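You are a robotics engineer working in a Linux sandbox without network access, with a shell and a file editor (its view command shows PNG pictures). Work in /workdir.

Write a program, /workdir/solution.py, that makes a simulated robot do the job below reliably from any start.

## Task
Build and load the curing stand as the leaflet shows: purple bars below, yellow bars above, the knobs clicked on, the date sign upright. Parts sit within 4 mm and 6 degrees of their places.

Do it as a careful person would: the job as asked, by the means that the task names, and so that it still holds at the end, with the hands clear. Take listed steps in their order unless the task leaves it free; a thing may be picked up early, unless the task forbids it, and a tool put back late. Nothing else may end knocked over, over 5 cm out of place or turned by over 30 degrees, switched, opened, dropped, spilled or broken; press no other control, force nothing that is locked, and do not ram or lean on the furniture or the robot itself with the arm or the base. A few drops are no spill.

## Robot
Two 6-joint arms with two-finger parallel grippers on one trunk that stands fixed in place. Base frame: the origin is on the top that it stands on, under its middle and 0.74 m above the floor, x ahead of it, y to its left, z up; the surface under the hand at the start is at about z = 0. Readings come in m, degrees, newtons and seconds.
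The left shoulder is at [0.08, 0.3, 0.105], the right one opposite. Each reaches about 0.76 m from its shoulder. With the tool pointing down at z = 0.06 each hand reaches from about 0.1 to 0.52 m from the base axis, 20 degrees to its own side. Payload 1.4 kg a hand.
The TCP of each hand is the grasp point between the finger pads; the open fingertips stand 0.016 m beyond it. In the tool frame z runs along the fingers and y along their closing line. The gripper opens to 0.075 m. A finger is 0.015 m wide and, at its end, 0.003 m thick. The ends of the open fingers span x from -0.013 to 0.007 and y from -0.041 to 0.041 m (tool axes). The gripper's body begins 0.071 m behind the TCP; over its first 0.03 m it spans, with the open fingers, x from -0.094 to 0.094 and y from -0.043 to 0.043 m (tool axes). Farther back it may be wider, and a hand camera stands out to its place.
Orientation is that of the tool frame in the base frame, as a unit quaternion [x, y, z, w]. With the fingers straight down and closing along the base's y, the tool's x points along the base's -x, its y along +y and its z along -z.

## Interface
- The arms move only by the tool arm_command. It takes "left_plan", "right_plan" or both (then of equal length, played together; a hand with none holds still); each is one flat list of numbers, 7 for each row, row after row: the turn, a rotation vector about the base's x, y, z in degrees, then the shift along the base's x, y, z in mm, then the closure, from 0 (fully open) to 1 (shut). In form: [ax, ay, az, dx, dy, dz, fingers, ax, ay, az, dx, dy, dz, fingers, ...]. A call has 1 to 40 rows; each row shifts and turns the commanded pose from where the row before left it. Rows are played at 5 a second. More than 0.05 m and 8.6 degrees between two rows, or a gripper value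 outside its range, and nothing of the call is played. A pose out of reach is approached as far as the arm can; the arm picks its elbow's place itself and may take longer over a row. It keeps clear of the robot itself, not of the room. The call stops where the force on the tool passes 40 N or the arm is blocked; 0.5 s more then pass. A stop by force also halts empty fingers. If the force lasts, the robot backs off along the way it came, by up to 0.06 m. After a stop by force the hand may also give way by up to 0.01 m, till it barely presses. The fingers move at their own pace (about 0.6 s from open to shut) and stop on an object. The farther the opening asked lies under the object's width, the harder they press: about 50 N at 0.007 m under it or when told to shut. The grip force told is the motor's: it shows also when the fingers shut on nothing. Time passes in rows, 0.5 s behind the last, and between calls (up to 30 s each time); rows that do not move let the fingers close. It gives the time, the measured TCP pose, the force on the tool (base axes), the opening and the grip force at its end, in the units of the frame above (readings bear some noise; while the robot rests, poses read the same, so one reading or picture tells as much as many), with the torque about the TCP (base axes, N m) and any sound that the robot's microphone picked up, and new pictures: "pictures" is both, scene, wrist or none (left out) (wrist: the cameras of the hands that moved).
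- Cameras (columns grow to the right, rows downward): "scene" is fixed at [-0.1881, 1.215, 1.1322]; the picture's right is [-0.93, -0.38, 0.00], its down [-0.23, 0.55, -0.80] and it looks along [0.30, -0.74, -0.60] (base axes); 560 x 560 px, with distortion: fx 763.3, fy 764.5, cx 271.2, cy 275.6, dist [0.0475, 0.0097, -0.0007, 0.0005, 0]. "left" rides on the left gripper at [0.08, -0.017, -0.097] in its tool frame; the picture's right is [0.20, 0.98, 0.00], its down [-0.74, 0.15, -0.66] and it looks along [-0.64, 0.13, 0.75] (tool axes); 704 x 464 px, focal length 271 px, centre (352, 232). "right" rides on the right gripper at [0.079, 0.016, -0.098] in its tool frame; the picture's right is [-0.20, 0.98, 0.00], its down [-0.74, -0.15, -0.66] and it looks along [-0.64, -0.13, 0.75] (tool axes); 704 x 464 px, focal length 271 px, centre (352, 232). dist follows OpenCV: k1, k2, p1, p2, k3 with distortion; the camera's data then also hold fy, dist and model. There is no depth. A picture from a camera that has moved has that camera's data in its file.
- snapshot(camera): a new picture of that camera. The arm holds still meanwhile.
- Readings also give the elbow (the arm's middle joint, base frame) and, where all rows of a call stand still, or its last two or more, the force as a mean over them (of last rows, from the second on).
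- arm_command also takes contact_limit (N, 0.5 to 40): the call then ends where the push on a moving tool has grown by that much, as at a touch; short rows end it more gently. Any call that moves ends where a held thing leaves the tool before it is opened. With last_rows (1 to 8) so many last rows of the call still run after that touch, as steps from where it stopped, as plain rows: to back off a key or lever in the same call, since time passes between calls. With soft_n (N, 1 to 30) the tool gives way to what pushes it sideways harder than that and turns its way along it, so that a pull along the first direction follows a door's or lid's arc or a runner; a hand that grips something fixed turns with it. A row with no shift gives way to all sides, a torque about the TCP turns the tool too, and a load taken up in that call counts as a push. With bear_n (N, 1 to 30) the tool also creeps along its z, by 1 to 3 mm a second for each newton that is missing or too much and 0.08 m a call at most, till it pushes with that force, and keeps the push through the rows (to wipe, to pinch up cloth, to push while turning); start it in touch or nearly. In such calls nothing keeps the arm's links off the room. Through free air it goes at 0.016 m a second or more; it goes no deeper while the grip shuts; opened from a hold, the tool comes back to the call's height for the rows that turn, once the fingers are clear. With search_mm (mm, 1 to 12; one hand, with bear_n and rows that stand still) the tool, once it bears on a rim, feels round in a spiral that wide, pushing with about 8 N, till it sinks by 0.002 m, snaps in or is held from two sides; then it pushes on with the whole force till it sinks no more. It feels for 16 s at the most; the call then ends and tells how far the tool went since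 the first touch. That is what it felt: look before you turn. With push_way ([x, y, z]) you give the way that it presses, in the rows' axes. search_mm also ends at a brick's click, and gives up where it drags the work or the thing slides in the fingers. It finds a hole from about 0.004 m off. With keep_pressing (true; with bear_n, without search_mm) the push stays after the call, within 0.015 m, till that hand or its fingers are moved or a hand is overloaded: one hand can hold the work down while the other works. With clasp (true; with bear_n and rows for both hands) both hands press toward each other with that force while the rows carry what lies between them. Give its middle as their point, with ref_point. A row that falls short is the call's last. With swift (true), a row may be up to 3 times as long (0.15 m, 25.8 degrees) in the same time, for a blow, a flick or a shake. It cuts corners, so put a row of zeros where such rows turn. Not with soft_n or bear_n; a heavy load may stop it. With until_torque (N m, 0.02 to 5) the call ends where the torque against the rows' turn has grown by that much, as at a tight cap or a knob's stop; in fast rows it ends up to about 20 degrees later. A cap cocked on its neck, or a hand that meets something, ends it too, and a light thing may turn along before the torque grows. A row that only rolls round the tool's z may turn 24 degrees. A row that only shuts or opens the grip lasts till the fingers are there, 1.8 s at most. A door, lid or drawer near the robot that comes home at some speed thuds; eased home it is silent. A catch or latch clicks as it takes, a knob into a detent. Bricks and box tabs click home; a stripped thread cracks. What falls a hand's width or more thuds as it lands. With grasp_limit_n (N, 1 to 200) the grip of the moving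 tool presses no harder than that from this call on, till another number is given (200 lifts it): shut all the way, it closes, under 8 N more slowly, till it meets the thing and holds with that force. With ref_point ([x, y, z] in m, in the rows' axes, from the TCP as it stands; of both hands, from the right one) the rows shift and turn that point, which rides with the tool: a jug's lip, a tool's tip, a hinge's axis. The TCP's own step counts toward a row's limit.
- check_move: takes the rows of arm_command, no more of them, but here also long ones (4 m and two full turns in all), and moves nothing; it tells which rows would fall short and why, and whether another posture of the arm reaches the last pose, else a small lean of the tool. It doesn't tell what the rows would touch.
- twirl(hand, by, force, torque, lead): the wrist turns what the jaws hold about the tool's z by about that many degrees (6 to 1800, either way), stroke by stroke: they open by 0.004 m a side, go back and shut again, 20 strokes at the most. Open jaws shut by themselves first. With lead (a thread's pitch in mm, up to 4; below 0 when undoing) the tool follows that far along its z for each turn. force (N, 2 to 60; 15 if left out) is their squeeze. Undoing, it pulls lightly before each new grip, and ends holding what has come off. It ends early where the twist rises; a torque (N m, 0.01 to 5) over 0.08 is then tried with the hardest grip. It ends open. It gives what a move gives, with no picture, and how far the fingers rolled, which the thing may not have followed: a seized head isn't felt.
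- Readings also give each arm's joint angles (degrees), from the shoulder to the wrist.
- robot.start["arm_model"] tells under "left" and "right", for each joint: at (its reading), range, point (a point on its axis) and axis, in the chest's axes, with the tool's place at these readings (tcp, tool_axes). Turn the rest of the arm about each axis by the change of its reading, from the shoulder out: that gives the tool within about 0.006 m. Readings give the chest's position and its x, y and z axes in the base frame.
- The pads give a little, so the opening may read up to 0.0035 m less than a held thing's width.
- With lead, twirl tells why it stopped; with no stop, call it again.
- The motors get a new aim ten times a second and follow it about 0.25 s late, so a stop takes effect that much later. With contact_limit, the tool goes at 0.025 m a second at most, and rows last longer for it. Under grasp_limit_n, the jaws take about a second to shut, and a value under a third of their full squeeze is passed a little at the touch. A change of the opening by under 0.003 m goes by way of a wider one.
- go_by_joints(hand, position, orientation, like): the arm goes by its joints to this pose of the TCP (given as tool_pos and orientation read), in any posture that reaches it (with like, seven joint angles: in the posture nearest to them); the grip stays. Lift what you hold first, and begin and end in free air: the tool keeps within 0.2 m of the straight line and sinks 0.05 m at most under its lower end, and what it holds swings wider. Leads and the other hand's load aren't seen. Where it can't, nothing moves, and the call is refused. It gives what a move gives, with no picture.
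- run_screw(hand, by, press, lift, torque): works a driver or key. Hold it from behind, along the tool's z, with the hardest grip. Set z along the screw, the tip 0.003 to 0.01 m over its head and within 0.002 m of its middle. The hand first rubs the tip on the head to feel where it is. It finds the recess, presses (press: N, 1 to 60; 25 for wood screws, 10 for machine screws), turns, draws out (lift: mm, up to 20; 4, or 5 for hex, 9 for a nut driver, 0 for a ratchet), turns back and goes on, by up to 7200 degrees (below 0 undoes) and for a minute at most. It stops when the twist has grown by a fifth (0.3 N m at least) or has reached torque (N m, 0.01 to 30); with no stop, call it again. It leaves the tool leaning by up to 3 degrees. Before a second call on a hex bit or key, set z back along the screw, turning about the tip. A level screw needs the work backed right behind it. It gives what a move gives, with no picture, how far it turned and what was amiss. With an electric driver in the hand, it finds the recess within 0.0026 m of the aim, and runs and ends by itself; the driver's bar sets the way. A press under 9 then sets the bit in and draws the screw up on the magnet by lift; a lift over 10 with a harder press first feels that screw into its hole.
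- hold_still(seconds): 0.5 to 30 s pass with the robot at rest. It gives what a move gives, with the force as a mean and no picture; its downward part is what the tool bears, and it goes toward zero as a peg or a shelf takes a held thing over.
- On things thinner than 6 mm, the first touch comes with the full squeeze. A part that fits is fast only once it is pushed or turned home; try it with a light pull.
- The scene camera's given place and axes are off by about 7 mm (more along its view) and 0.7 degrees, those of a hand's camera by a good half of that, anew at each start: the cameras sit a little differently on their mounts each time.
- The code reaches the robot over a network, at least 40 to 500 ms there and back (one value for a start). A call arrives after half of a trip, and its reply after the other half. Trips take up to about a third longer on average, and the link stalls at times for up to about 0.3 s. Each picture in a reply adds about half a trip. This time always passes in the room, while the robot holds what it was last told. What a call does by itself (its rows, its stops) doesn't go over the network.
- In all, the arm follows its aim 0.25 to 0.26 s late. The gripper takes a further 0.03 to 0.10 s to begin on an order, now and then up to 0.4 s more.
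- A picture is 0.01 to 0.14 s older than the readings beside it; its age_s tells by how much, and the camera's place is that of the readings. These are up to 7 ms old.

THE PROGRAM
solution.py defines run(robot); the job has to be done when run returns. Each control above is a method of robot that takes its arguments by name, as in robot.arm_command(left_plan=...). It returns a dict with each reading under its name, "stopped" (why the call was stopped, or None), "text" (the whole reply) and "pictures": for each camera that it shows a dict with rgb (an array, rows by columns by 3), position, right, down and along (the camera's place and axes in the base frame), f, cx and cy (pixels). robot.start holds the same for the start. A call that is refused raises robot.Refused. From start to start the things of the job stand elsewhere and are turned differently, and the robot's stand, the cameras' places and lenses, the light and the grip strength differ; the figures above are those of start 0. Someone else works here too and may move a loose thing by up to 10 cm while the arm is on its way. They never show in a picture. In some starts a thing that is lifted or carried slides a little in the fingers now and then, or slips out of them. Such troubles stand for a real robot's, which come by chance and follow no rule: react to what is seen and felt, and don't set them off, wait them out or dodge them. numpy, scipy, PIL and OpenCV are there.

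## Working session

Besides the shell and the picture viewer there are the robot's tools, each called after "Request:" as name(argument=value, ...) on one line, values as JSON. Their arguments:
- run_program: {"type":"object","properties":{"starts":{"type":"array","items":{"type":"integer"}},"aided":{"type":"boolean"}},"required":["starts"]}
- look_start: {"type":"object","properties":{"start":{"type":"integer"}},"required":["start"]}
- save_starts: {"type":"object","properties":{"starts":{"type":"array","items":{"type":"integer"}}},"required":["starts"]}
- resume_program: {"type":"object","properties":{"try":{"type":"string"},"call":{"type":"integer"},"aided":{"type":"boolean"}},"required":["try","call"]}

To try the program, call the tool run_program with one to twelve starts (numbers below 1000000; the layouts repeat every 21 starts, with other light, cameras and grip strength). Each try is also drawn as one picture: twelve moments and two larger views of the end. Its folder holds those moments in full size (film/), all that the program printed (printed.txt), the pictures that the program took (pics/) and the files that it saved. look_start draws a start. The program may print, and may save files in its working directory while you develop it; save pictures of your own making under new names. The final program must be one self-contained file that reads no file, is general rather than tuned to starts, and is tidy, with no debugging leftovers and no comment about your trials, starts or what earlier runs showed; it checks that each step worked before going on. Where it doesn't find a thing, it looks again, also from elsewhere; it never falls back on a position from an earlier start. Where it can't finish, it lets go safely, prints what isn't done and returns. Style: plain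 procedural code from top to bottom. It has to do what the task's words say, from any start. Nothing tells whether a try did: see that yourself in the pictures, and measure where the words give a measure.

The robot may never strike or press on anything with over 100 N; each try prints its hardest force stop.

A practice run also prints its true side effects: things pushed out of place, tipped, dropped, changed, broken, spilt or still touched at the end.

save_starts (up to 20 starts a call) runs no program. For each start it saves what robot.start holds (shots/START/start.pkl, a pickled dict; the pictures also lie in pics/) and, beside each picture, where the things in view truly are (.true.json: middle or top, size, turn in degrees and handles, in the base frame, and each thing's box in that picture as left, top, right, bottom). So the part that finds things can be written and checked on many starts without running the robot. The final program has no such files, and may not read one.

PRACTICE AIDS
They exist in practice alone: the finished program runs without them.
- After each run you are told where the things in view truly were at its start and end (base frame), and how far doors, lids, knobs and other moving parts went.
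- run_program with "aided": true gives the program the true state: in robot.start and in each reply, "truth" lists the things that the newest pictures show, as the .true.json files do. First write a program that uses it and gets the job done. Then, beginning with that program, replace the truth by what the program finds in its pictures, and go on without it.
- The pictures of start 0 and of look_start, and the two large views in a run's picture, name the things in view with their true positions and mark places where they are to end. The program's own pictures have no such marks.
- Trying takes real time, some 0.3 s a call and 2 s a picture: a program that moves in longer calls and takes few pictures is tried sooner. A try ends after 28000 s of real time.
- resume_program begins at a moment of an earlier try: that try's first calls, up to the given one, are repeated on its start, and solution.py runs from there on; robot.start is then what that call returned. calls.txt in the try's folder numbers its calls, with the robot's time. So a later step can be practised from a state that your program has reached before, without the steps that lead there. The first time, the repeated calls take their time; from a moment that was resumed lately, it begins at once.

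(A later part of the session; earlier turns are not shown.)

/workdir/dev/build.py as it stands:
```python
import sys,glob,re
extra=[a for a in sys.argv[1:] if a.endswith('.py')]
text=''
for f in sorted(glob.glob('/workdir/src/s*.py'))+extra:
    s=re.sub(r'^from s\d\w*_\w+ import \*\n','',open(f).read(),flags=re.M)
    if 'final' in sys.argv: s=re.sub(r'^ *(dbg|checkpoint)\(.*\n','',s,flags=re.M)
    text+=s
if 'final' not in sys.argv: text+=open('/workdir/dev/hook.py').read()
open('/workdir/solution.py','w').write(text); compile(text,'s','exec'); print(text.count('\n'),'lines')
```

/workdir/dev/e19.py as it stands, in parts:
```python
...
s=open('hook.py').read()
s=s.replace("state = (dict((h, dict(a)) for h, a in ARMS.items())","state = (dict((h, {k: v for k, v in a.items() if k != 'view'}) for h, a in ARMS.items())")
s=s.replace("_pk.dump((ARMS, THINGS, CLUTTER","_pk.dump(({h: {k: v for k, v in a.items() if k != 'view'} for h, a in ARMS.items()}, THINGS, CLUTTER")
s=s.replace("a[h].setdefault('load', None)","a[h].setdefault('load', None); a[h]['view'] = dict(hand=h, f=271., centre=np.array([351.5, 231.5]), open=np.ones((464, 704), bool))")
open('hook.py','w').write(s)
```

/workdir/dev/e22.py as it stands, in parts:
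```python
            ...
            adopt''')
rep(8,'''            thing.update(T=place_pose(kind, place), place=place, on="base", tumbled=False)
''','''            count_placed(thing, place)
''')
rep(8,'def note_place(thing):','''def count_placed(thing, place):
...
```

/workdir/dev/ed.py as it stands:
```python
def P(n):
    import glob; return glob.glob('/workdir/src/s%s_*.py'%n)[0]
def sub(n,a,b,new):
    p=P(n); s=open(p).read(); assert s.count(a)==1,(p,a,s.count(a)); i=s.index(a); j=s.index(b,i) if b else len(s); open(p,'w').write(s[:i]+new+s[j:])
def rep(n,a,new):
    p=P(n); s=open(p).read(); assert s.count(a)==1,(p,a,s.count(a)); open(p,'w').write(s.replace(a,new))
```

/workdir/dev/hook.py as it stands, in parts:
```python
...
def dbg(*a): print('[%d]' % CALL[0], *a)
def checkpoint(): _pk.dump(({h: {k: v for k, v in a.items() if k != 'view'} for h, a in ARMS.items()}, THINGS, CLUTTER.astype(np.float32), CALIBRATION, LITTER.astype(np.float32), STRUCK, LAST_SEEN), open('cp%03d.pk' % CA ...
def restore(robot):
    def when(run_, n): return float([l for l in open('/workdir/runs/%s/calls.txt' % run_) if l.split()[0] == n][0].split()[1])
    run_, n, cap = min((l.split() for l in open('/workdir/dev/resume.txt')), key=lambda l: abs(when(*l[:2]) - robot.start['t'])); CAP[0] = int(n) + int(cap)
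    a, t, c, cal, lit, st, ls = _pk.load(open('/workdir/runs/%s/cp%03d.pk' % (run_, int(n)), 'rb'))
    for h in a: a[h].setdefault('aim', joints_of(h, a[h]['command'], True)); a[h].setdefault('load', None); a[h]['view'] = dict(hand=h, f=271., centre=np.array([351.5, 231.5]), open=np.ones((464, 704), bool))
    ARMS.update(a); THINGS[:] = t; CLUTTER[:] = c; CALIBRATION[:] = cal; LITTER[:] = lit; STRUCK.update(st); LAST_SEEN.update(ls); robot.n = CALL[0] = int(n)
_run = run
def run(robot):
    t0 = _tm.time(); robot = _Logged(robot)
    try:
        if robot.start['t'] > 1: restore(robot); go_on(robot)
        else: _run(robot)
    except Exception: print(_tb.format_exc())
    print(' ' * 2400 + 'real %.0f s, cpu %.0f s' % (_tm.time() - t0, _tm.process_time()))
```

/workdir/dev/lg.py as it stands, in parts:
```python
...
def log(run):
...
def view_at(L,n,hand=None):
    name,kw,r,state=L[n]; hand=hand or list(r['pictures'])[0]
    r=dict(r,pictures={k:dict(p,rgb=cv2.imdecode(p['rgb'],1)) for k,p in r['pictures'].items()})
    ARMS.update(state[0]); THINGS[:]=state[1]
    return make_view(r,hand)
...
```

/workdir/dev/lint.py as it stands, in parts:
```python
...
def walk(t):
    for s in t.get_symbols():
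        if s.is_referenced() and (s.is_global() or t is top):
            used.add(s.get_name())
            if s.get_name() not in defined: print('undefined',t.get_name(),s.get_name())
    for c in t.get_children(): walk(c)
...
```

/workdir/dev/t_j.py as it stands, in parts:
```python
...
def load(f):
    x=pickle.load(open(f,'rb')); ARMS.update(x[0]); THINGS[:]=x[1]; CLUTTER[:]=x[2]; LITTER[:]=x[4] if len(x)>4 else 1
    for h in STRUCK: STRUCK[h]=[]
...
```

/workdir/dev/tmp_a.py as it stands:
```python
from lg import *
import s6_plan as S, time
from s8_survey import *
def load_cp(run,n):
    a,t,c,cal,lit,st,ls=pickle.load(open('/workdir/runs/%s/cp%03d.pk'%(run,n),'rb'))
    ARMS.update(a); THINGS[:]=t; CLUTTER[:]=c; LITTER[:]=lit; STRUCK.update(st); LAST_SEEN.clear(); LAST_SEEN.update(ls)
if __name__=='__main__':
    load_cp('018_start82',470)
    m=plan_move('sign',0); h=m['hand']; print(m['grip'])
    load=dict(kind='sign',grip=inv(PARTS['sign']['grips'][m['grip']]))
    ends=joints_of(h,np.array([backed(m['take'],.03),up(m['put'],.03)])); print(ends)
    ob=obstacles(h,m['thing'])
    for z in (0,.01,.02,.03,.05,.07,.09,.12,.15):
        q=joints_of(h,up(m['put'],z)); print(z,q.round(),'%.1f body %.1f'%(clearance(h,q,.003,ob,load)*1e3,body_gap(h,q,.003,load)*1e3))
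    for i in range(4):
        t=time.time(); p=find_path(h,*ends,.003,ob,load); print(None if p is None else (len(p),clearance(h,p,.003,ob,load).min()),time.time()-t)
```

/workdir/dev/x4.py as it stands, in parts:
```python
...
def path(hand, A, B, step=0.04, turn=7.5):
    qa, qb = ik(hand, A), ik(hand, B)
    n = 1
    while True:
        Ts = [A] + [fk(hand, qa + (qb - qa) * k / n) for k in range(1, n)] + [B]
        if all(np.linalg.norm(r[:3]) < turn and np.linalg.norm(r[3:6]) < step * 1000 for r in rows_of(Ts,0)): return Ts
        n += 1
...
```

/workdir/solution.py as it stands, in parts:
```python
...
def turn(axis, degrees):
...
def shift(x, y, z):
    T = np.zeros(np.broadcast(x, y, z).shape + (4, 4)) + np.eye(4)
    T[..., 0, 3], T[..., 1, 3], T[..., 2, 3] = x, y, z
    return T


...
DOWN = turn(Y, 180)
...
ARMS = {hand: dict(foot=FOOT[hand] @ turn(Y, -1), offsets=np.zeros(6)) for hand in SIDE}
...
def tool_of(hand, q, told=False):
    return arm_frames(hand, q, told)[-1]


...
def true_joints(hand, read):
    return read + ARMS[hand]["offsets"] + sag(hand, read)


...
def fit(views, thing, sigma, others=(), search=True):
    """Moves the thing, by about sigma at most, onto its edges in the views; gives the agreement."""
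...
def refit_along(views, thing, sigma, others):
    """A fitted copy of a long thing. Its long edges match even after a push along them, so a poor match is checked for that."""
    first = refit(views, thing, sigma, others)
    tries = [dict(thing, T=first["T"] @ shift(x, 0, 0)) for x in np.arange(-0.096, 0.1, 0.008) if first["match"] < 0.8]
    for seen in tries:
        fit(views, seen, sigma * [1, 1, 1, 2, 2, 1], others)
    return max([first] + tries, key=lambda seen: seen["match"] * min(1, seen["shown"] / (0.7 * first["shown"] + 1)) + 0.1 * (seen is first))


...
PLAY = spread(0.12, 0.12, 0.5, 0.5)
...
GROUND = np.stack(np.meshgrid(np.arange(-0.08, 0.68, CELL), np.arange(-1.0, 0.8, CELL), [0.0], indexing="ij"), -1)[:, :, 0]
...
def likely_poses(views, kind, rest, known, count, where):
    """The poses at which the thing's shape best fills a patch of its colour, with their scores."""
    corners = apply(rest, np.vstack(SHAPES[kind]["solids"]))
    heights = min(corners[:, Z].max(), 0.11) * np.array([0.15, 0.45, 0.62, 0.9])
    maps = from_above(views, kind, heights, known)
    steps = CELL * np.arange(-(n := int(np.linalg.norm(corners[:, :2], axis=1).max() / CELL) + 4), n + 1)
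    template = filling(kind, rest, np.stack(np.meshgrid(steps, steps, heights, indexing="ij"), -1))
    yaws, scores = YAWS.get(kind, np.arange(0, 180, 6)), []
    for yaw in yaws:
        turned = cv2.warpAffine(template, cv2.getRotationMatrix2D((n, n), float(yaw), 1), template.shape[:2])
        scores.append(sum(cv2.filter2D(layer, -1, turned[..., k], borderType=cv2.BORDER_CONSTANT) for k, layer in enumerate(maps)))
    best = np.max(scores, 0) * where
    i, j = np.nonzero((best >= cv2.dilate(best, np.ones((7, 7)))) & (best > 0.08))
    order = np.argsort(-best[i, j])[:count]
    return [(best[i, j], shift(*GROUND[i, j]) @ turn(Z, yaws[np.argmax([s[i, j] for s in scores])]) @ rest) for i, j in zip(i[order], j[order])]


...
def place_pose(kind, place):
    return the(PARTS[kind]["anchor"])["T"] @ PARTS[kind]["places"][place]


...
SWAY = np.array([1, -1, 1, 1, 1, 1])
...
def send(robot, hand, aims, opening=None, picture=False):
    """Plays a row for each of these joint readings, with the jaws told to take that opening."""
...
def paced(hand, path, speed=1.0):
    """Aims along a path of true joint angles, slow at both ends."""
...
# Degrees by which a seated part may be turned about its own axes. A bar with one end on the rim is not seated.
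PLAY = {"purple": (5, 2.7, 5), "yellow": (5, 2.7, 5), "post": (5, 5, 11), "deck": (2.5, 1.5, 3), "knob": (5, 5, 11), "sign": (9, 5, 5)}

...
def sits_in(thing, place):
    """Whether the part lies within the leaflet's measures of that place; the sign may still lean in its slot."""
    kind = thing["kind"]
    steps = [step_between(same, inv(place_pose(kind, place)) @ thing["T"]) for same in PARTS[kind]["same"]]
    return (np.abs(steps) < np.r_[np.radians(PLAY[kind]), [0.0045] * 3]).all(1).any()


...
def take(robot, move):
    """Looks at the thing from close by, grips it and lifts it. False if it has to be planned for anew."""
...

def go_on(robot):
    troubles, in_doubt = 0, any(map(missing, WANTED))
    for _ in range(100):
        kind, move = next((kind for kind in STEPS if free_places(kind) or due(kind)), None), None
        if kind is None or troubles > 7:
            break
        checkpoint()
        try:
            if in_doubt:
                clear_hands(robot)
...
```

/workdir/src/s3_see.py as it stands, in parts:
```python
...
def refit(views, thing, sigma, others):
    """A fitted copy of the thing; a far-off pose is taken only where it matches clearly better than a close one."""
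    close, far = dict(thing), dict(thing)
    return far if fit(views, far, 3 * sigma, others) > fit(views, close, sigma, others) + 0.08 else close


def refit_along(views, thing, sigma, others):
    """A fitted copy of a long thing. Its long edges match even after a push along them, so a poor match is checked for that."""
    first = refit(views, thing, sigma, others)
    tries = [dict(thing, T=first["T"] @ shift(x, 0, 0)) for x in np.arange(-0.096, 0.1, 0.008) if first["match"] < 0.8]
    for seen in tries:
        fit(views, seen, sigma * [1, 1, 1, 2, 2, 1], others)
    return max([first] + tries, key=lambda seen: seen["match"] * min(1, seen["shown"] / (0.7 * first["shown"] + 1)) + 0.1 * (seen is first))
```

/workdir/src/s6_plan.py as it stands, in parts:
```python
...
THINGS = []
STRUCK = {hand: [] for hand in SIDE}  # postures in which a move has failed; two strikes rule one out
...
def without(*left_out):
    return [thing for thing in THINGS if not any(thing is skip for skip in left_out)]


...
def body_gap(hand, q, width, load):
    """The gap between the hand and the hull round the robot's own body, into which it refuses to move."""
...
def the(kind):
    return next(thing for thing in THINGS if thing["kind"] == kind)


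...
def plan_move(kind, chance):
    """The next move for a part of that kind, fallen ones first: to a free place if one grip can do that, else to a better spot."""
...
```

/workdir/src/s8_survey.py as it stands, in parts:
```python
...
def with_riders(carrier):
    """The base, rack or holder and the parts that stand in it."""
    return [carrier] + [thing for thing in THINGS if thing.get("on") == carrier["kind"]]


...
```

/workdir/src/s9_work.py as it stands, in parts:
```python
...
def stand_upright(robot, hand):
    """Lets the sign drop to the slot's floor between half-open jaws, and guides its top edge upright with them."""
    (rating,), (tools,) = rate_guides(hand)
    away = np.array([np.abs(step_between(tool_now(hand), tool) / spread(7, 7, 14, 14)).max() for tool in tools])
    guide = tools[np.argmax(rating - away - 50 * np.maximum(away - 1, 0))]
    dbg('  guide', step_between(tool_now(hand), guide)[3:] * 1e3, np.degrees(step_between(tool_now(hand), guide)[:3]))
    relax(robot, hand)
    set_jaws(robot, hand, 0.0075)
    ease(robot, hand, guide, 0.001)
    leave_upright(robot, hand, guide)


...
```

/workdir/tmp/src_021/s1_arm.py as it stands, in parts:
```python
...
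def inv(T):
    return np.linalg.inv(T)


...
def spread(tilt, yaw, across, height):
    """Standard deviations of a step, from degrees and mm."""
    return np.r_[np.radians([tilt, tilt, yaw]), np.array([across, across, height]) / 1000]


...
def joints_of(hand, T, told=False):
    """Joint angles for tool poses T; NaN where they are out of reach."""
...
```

```bash
cd /workdir/dev; export OMP_NUM_THREADS=1 OPENBLAS_NUM_THREADS=1; cat > e24.py <<'E'
from ed import *
rep(9,'''np.argmax(rating - away - 50 * np.maximum(away - 1, 0))''','''np.argmax(rating + tools[:, Z, Z] - 50 * np.maximum(away - 1, 0))''')
E
python e24.py; cat > t_p.py <<'E'
from tmp_a import *
import s9_work as W
W.dbg=lambda *a:None
for n in (606,664):
    load_cp('021_start85',n); t0=time.time()
    for t in THINGS:
        if t['kind']=='yellow' and 'place' not in t: print('loose',t['T'][:3,3]*1e3,t['T'][:3,0],t.get('tumbled'))
    for i in range(4):
        m=plan_move('yellow',0); h=m['hand']
        print(n,m['way'],h,m['grip'],m['place'],'%.1f'%m['rating'],m['take'][:3,3]*1e3,m['put'][:3,3]*1e3,'own %.1f'%(1e3*body_gap(h,joints_of(h,m['take']),.04*(m['way']!='nudge'),None)),'%.0fs'%(time.time()-t0))
        STRUCK[h]+=2*[joints_of(h,m['take'])]
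E
python t_p.py; grep -E "Trouble|yellow (left|right)|reach|nudge|found" ../runs/021_start85/printed.txt | cut -c1-200 | tail -22
```

```text
loose [ 107.64 -188.97   29.48] [-0.6  0.8  0. ] None
606 yellow right 65 0 6.8 [ 132.16 -221.76   43.12] [276.12 -46.98 163.36] own -3.6 2s
606 yellow right 66 0 6.8 [ 131.5  -220.87   44.24] [277.22 -47.01 164.47] own -5.8 5s
606 yellow right 70 None 10.2 [  87.45 -161.69   46.6 ] [ 277.17 -416.08   46.6 ] own -1.6 33s
606 yellow right 10 None 10.2 [ 120.89 -206.6    46.41] [ 261.49 -389.97   46.6 ] own -4.9 61s
loose [ 136.28 -246.76   30.33] [ 0.48 -0.88 -0.01] True
664 yellow right 67 None 9.5 [ 155.03 -280.64   45.56] [ 255.63 -427.85   45.39] own -1.9 26s
664 nudge right 11 None 12.8 [ 107.94 -196.46   22.17] [ 140.69 -256.05   22.17] own -2.1 33s
664 nudge right 10 None 12.2 [ 110.27 -196.36   22.46] [ 128.57 -229.66   22.46] own 6.9 40s
664 nudge right 10 None 11.8 [ 109.22 -196.54   22.46] [ 127.52 -229.84   22.46] own 2.4 47s
Trouble: the stand is not where it was
[384]   found deck [320.03 -89.89 110.2 ] [-0.01 -0.25  0.97] 
[522] yellow right grip 5 place 3 15.4 [ 0.12 -0.53  0.03] 
[550] yellow right grip 6 place 1 14.6 [ 0.59 -0.26  0.03] 
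[575] yellow right grip 19 place 2 9.6 [ 0.18 -0.36  0.03] 
[606] yellow right grip 10 place None 19.2 [ 0.11 -0.19  0.03] NUDGE
[615]   nudge 0.98 121 [ 1.92 -0.2   0.  ] [ 40.61 -54.54   0.  ] 
[664]   found yellow [ 136.28 -246.76   30.33] [ 0.01 -0.01  1.  ] 
[664] yellow right grip 17 place None 5.9 [ 0.14 -0.25  0.03] NUDGE
[671]   nudge 0.97 115 [-0.36  0.8   0.  ] [-10.61 -36.49   0.  ] 
[723]   found yellow [ 118.28 -260.3    30.89] [0.01 0.01 1.  ] 
Trouble: no hand can move a yellow part
Trouble: no hand can move a yellow part
Trouble: no hand can move a yellow part
Trouble: no hand can move a yellow part
```

```bash
cd /workdir/dev; export OMP_NUM_THREADS=1 OPENBLAS_NUM_THREADS=1; cat > t_q.py <<'E'
from lg import *
import s9_work as W, s3_see as S3, re, time
from s9_work import *
W.dbg=lambda *a:None
run=sys.argv[1]
L=log(run); txt=open('/workdir/runs/%s/printed.txt'%run).read()
last=None; cnt=0
for line in txt.split('\n'):
    m=re.match(r'\[(\d+)\] (\w+) (left|right) grip \d+ place \S+ \S+ \[(.*?)\]',line)
    if m: last=m
    m=re.match(r'\[(\d+)\]   (target|stand) (\w+) (\d+ )?([\d.]+) (\d+)',line)
    if not m or float(m[5])>=0.8: continue
    n=int(m[1])
    if n not in L or not L[n][3]: continue
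    v=view_at(L,n)
    if m[2]=='target':
        if last[2] in('knob','post'): continue
        p=np.array(last[4].split(),float); t=min((t for t in THINGS if t['kind']==last[2]),key=lambda t:np.linalg.norm(t['T'][:3,3]-p))
        a=refit([v],t,spread(.15,2,3,.4),without(t)); b=refit_along([v],t,spread(.15,2,3,.4),without(t))
    else:
        anchor=the(m[3]); posts=[x for x in with_riders(anchor) if x['kind']=='post']; t=dict(anchor,riders=[('post',inv(anchor['T'])@x['T']) for x in posts]); o=without(anchor,*posts)
        a=refit([v],t,spread(0.08, 0.3, 1.5, 0.6),o); b=refit_along([v],t,spread(0.08, 0.3, 1.5, 0.6),o)
    d=np.linalg.norm((a['T']-b['T'])[:3,3])*1e3; cnt+=1
    if d>1.5: print(run,n,m[2],t['kind'],'%.2f/%d -> %.2f/%d'%(a['match'],a['shown'],b['match'],b['shown']),(inv(t['T'])@b['T'])[:3,3]*1e3,flush=True)
print(run,cnt,'cases')
E
(for r in 85 104 84 88 ; do timeout 500 python t_q.py 021_start$r; done > ../tmp/a.txt 2>&1 &); for r in 98 100 101 95 103; do timeout 500 python t_q.py 021_start$r; done; sleep 5; cat ../tmp/a.txt
```

```text
021_start98 1 cases
021_start100 2 cases
021_start101 3 cases
021_start95 0 cases
021_start103 0 cases
021_start85 287 target deck 0.73/521 -> 0.97/506 [ 25.43 -14.02  -0.77]
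021_start85 294 target deck 0.70/551 -> 0.96/601 [25.84  0.    0.25]
021_start85 337 stand deck 0.40/559 -> 0.52/596 [-97.92   3.6    0.13]
021_start85 4 cases
021_start104 251 target deck 0.60/556 -> 0.89/495 [30.75  2.37 -0.04]
021_start104 1 cases
```

```bash
cd /workdir/dev; export OMP_NUM_THREADS=1 OPENBLAS_NUM_THREADS=1; cat > e25.py <<'E'
from ed import *
rep(3,'''    for seen in tries:
        fit(views, seen, sigma * [1, 1, 1, 2, 2, 1], others)
    return max([first] + tries, key=lambda seen: seen["match"] * min(1, seen["shown"] / (0.7 * first["shown"] + 1)) + 0.1 * (seen is first))
''','''    tries = [seen for seen in tries if fit(views, seen, sigma * [1, 1, 1, 2, 2, 1], others) > 0.75 and seen["shown"] > 0.7 * first["shown"]]
    return max([first] + tries, key=lambda seen: seen["match"] + 0.1 * (seen is first))
''')
rep(9,'''def go_on(robot):
''','''def build_stand(robot):
    """Works through the steps. After any trouble, the hands are cleared and the table is looked over before the work goes on."""
''')
rep(9,'''    checkpoint()
    for _ in range(4):
''','''    checkpoint()


def finish(robot):
    """Clears the hands and tells what is left undone."""
    for _ in range(4):
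''')
rep(9,'''    go_on(robot)''','''    build_stand(robot)
    finish(robot)''')
E
python e25.py; sed -i 's/restore(robot); go_on(robot)/restore(robot); build_stand(robot); finish(robot)/' hook.py; python build.py final; python lint.py; cat lint.py | head -30; awk 'length>140{print FILENAME":"FNR": "$0}' ../solution.py; cat ../src/s4_cal.py
```

```text
1936 lines
unused globals ['run']
long lines [(684, 144), (1336, 141), (1373, 141), (1475, 141)]
import symtable,builtins,ast,sys
src=open('/workdir/solution.py').read(); top=symtable.symtable(src,'s','exec')
defined={s.get_name() for s in top.get_symbols() if s.is_assigned() or s.is_imported() or s.is_namespace()}|set(dir(builtins))
used=set()
def walk(t):
    for s in t.get_symbols():
        if s.is_referenced() and (s.is_global() or t is top):
            used.add(s.get_name())
            if s.get_name() not in defined: print('undefined',t.get_name(),s.get_name())
    for c in t.get_children(): walk(c)
walk(top)
print('unused globals',sorted(defined-used-set(dir(builtins))))
print('long lines',[(i+1,len(l)) for i,l in enumerate(src.split('\n')) if len(l)>140 and 'dbg(' not in l])
../solution.py:684:     return [(best[i, j], shift(*GROUND[i, j]) @ turn(Z, yaws[np.argmax([s[i, j] for s in scores])]) @ rest) for i, j in zip(i[order], j[order])]
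../solution.py:1336:     aims = np.vstack([np.linspace(ARMS[hand]["aim"], raised, 8)[1:], np.linspace(raised, goal, 4)[1:], goal + 1.2 * SWAY, goal - 1.2 * SWAY])
../solution.py:1373:         poses = [shift(*start[:2, 3], z) @ outward @ turn(Y, -lean) @ inv(outward) @ DOWN for z, lean in ((0.15, 6), (0.18, 13), (0.21, 20))]
../solution.py:1475:     thing.update(T=place_pose(kind, place), place=place, on="base", tumbled=False, suspect=False, due=kind != "knob", leaning=kind == "sign")
from s3_see import *


# ---------------------------------------------------------------- calibration

# For each arm: six joint offsets, a step of its camera and a step of its foot.
CALIBRATION_SIGMA = np.tile(np.r_[0.8, 0.45, 0.6, 2.5, 2.5, 2.5, spread(0.15, 0.15, 0.5, 0.5), spread(0.2, 0.01, 7, 2.5)], 2)
CALIBRATION = np.zeros(36)
PLAY = spread(0.12, 0.12, 0.5, 0.5)


def calibrate_mount(hand, views):
    """Finds the camera's true place on the hand from the outline of the open and shut fingers."""
    views = [dict(view, C=np.eye(4)) for view in views if view["hand"] == hand and not 0.002 < view["width"] < 0.07]
    tries = [dict(kind="jaws", T=inv(ARMS[hand]["mount"])) for _ in range(2)]
    best = max(tries, key=lambda jaws: fit(views, jaws, spread(0.2, 0.2, 3, 4.5)))
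    fit(views, best, spread(0.2, 0.2, 2, 2), search=False)
    ARMS[hand]["mount"] = inv(best["T"])
    return best["match"]


def camera_jacobian(view):
    """How the view's camera moves with the calibration values."""
    hand, J = view["hand"], np.zeros((6, 36))
    k = 18 * list(SIDE).index(hand)
    nudged = tool_of(hand, true_joints(hand, view["read"]) + 0.01 * np.eye(6)) @ ARMS[hand]["mount"]
    J[:, k:k + 6] = np.array([step_between(view["C"], C) for C in nudged]).T / 0.01
    J[:3, k + 6:k + 9] = J[3:, k + 9:k + 12] = view["tool"][:3, :3]
    J[:, k + 12:k + 18] = carried_to(view["C"][:3, 3] - ARMS[hand]["foot"][:3, 3])
    return J


def adjust_arms(step, views):
    CALIBRATION[:] += step
    for hand, values in zip(SIDE, step.reshape(2, 18)):
        arm = ARMS[hand]
        arm.update(offsets=arm["offsets"] + values[:6], mount=moved(arm["mount"], values[6:12]), foot=moved(arm["foot"], values[12:]))
    for view in views:
        place_view(view)


def calibration_prior():
    return np.diag(CALIBRATION_SIGMA**-2), -CALIBRATION / CALIBRATION_SIGMA**2


def find_features(view):
    grey = np.clip(view["image"].mean(2), 0, 255).astype(np.uint8)
    sift = cv2.SIFT_create(2000, contrastThreshold=0.012, enable_precise_upscale=True)
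    keys, codes = sift.detectAndCompute(grey, view["open"].astype(np.uint8))
    if len(keys) < 2:
        return np.zeros((2, 2)), np.zeros((2, 128), np.float32)
    return np.array([key.pt for key in keys]), np.sqrt(codes / codes.sum(1, keepdims=True))


def match_features(views, features, band):
    """Pairs of views with the pixels that show the same spots; the sight lines may miss by band radians."""
    pairs = []
    for i, j in zip(*np.triu_indices(len(views), 1)):
        (a, b), (uv_a, codes_a), (uv_b, codes_b) = (views[i], views[j]), features[i], features[j]
        ray_a, ray_b, line = rays(a, uv_a), rays(b, uv_b), unit(b["C"][:3, 3] - a["C"][:3, 3])
        near = np.abs(unit(np.cross(line, ray_a)) @ ray_b.T) < band
        near &= np.arccos(ray_b @ line) > np.arccos(ray_a @ line)[:, None] - band
        unlike = np.where(near, 1 - codes_a @ codes_b.T, 1.0)
        two, nearest = np.partition(unlike, 1, axis=1)[:, :2], unlike.argmin(1)
        clear = (two[:, 0] < np.minimum(0.6 * two[:, 1], 0.13)) & (unlike.argmin(0)[nearest] == np.arange(len(nearest)))
        if clear.sum() >= 10:
            uv_a, uv_b = uv_a[clear], uv_b[nearest[clear]]
            flat = [(uv - view["centre"]) / view["f"] for uv, view in ((uv_a, a), (uv_b, b))]
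            good = cv2.findEssentialMat(*flat, np.eye(3), cv2.USAC_ACCURATE, 0.999, 1 / a["f"])[1]
            if good is not None and good.sum() >= 10:
                pairs.append((a, b, uv_a[good.ravel() > 0], uv_b[good.ravel() > 0]))
    return pairs


def feature_terms(pairs, sigma):
    """Normal equations for the calibration step that makes the sight lines to the same spots meet."""
    H, g = np.zeros((36, 36)), np.zeros(36)
    for a, b, uv_a, uv_b in pairs:
        ray_a, ray_b, line = rays(a, uv_a), rays(b, uv_b), b["C"][:3, 3] - a["C"][:3, 3]
        side_a, side_b, normal = np.cross(ray_b, line), np.cross(line, ray_a), np.cross(ray_a, ray_b)
        size = np.sqrt((side_a**2).sum(1) + (side_b**2).sum(1)) + 1e-9
        miss = normal @ line / size
        J = np.c_[np.cross(ray_a, side_a), -normal] @ camera_jacobian(a) + np.c_[np.cross(ray_b, side_b), normal] @ camera_jacobian(b)
        J = J / size[:, None]
        weight = min(1, 30 / len(miss)) / (1 + (miss / sigma) ** 2) ** 2 / (0.5 * sigma) ** 2
        H, g = H + J.T @ (J * weight[:, None]), g - J.T @ (weight * miss)
    return H, g


def calibrate_by_features(views):
    features = [find_features(view) for view in views]
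    for band, sigmas in ((0.18, (6, 4, 3, 2, 1.5, 1, 1, 0.7, 0.7)), (0.04, (1, 1, 0.7, 0.7, 0.5, 0.5, 0.4, 0.4))):
        pairs = match_features(views, features, band)
        for sigma in np.radians(sigmas):
            (H0, g0), (H, g) = calibration_prior(), feature_terms(pairs, sigma)
            adjust_arms(np.linalg.solve(H0 + H, g0 + g), views)
    return pairs


def calibrate_by_things(views, things, pairs):
    """Refines the calibration and the places of things on the table together, on their edges."""
    size = 36 + 3 * len(things)
    for width in (3.5, 3.0, 2.5, 2.0, 1.5, 1.2, 1.0):
        H, g = np.diag(np.r_[np.zeros(36), np.tile([0.05, 0.005, 0.005], len(things)) ** -2.0]), np.zeros(size)
        for terms in (calibration_prior(), feature_terms(pairs, np.radians(0.8))):
            H[:36, :36], g[:36] = H[:36, :36] + terms[0], g[:36] + terms[1]
        for view in views:
            camera = np.c_[camera_jacobian(view), np.zeros((6, size - 36)), np.eye(6)]
            A, b = np.diag(np.r_[np.zeros(size), PLAY**-2]), np.zeros(size + 6)
            for k, thing in enumerate(things):
                for _, edges in edges_in([view], thing, things):
                    J = -carried_to(thing["T"][:3, 3] - view["C"][:3, 3]) @ camera
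                    J[2:5, 36 + 3 * k:39 + 3 * k] += np.eye(3)
                    terms = edge_terms(view, edges, width)
                    A, b = A + J.T @ terms[0] @ J, b + J.T @ terms[1]
            play = A[:size, size:] @ np.linalg.inv(A[size:, size:])
            H, g = H + A[:size, :size] - play @ A[size:, :size], g + b[:size] - play @ b[size:]
        step = np.linalg.solve(H, g)
        adjust_arms(step[:36], views)
        for thing, values in zip(things, step[36:].reshape(-1, 3)):
            thing["T"] = moved(thing["T"], np.r_[0, 0, values, 0])
```

```bash
cd /workdir/dev; export OMP_NUM_THREADS=1 OPENBLAS_NUM_THREADS=1; cat > e26.py <<'E'
from ed import *
rep(8,'''PLAY = {"purple": (5, 2.7, 5), "yellow": (5, 2.7, 5), "post": (5, 5, 11), "deck": (2.5, 1.5, 3), "knob": (5, 5, 11), "sign": (9, 5, 5)}''',
'''LEEWAY = {"purple": (5, 2.7, 5), "yellow": (5, 2.7, 5), "post": (5, 5, 11), "deck": (2.5, 1.5, 3), "knob": (5, 5, 11), "sign": (9, 5, 5)}''')
rep(8,'''np.radians(PLAY[kind])''','''np.radians(LEEWAY[kind])''')
rep(5,'''    best = np.max(scores, 0) * where
''','''    best, best_yaw = np.max(scores, 0) * where, np.take(yaws, np.argmax(scores, 0))
''')
rep(5,'''    return [(best[i, j], shift(*GROUND[i, j]) @ turn(Z, yaws[np.argmax([s[i, j] for s in scores])]) @ rest) for i, j in zip(i[order], j[order])]''',
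'''    return [(best[i, j], shift(*GROUND[i, j]) @ turn(Z, best_yaw[i, j]) @ rest) for i, j in zip(i[order], j[order])]''')
rep(7,'''    aims = np.vstack([np.linspace(ARMS[hand]["aim"], raised, 8)[1:], np.linspace(raised, goal, 4)[1:], goal + 1.2 * SWAY, goal - 1.2 * SWAY])
    poses = tool_of(hand, aims, told=True)
''','''    way = np.vstack([np.linspace(ARMS[hand]["aim"], raised, 8)[1:], np.linspace(raised, goal, 4)[1:]])
    poses = tool_of(hand, np.vstack([way, goal + 1.2 * SWAY, goal - 1.2 * SWAY]), told=True)
''')
rep(8,'''        poses = [shift(*start[:2, 3], z) @ outward @ turn(Y, -lean) @ inv(outward) @ DOWN for z, lean in ((0.15, 6), (0.18, 13), (0.21, 20))]
        send(robot, hand, paced(hand, true_joints(hand, joints_of(hand, np.array([start] + poses), told=True)), 0.6))
''','''        poses = shift(*start[:2, 3], [0.15, 0.18, 0.21]) @ outward @ turn(Y, [-6, -13, -20]) @ inv(outward) @ DOWN
        send(robot, hand, paced(hand, true_joints(hand, joints_of(hand, np.array([start, *poses]), told=True)), 0.6))
''')
rep(8,'''    thing.update(T=place_pose(kind, place), place=place, on="base", tumbled=False, suspect=False, due=kind != "knob", leaning=kind == "sign")
''','''    thing.update(T=place_pose(kind, place), place=place, on="base", tumbled=False)
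    thing.update(suspect=False, due=kind != "knob", leaning=kind == "sign")
''')
E
python e26.py; cat >> lint.py <<'E'
import collections
names=[]
for node in ast.parse(src).body:
    if isinstance(node,(ast.FunctionDef,ast.ClassDef)): names.append(node.name)
    elif isinstance(node,ast.Assign): names+=[n.id for t in node.targets for n in ast.walk(t) if isinstance(n,ast.Name)]
print('twice',[n for n,c in collections.Counter(names).items() if c>1])
E
python build.py final; python lint.py; cat > t_p.py <<'E'
import sys; sys.path.insert(0,'/workdir'); sys.path.insert(0,'/workdir/dev')
import pickle, cv2, numpy as np, time
import solution as S
def log(run):
    out={}
    with open('/workdir/runs/'+run+'/log.pk','rb') as f:
        while True:
            try: n,name,kw,r,state=pickle.load(f)
            except EOFError: break
            out[n]=(name,kw,r,state)
    return out
L=log('021_start84')
dec=lambda r: dict(r,pictures={k:dict(p,rgb=cv2.imdecode(p['rgb'],1)) for k,p in (r.get('pictures') or {}).items()})
class R:
    Refused=ValueError; start=dec(L[0][2]); n=0
    def __getattr__(s,name):
        def call(**kw):
            s.n+=1; nm,k,r,_=L[s.n]
            if nm!=name: print('differs',s.n,nm,name); raise KeyError
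            d=max((np.abs(np.array(k[x])-kw[x]).max() if np.shape(k.get(x))==np.shape(kw[x]) else 99) for x in kw if x.endswith('plan')) if name=='arm_command' else 0
            if d>0.01: print(s.n,'rows differ',d)
            if s.n>50: raise KeyError
            return dec(r)
        return call
t=time.time()
try: S.run(R())
except KeyError: print('ended',time.time()-t,[t['kind'] for t in S.THINGS])
E
python t_p.py; rm -rf /workdir/__pycache__
```

```text
1937 lines
unused globals ['run']
long lines []
twice []
49 rows differ 0.0676320653691942
ended 103.71567821502686 ['leaflet', 'leaflet', 'trunk', 'pedestal', 'pedestal', 'purple', 'purple', 'purple', 'purple', 'knob', 'knob', 'knob', 'knob', 'rack', 'post', 'post', 'post', 'post', 'base', 'deck', 'yellow', 'yellow', 'yellow', 'yellow', 'holder', 'sign']
```

```bash
cd /workdir/dev; python build.py; python lint.py; rm -rf ../tmp/src_022; cp -r ../src ../tmp/src_022; cp ../solution.py ../tmp/solution_022.py
```

```text
2006 lines
unused globals ['_os']
long lines [(1972, 155), (1992, 233), (1995, 156), (1997, 208), (1998, 157)]
twice ['run']
```

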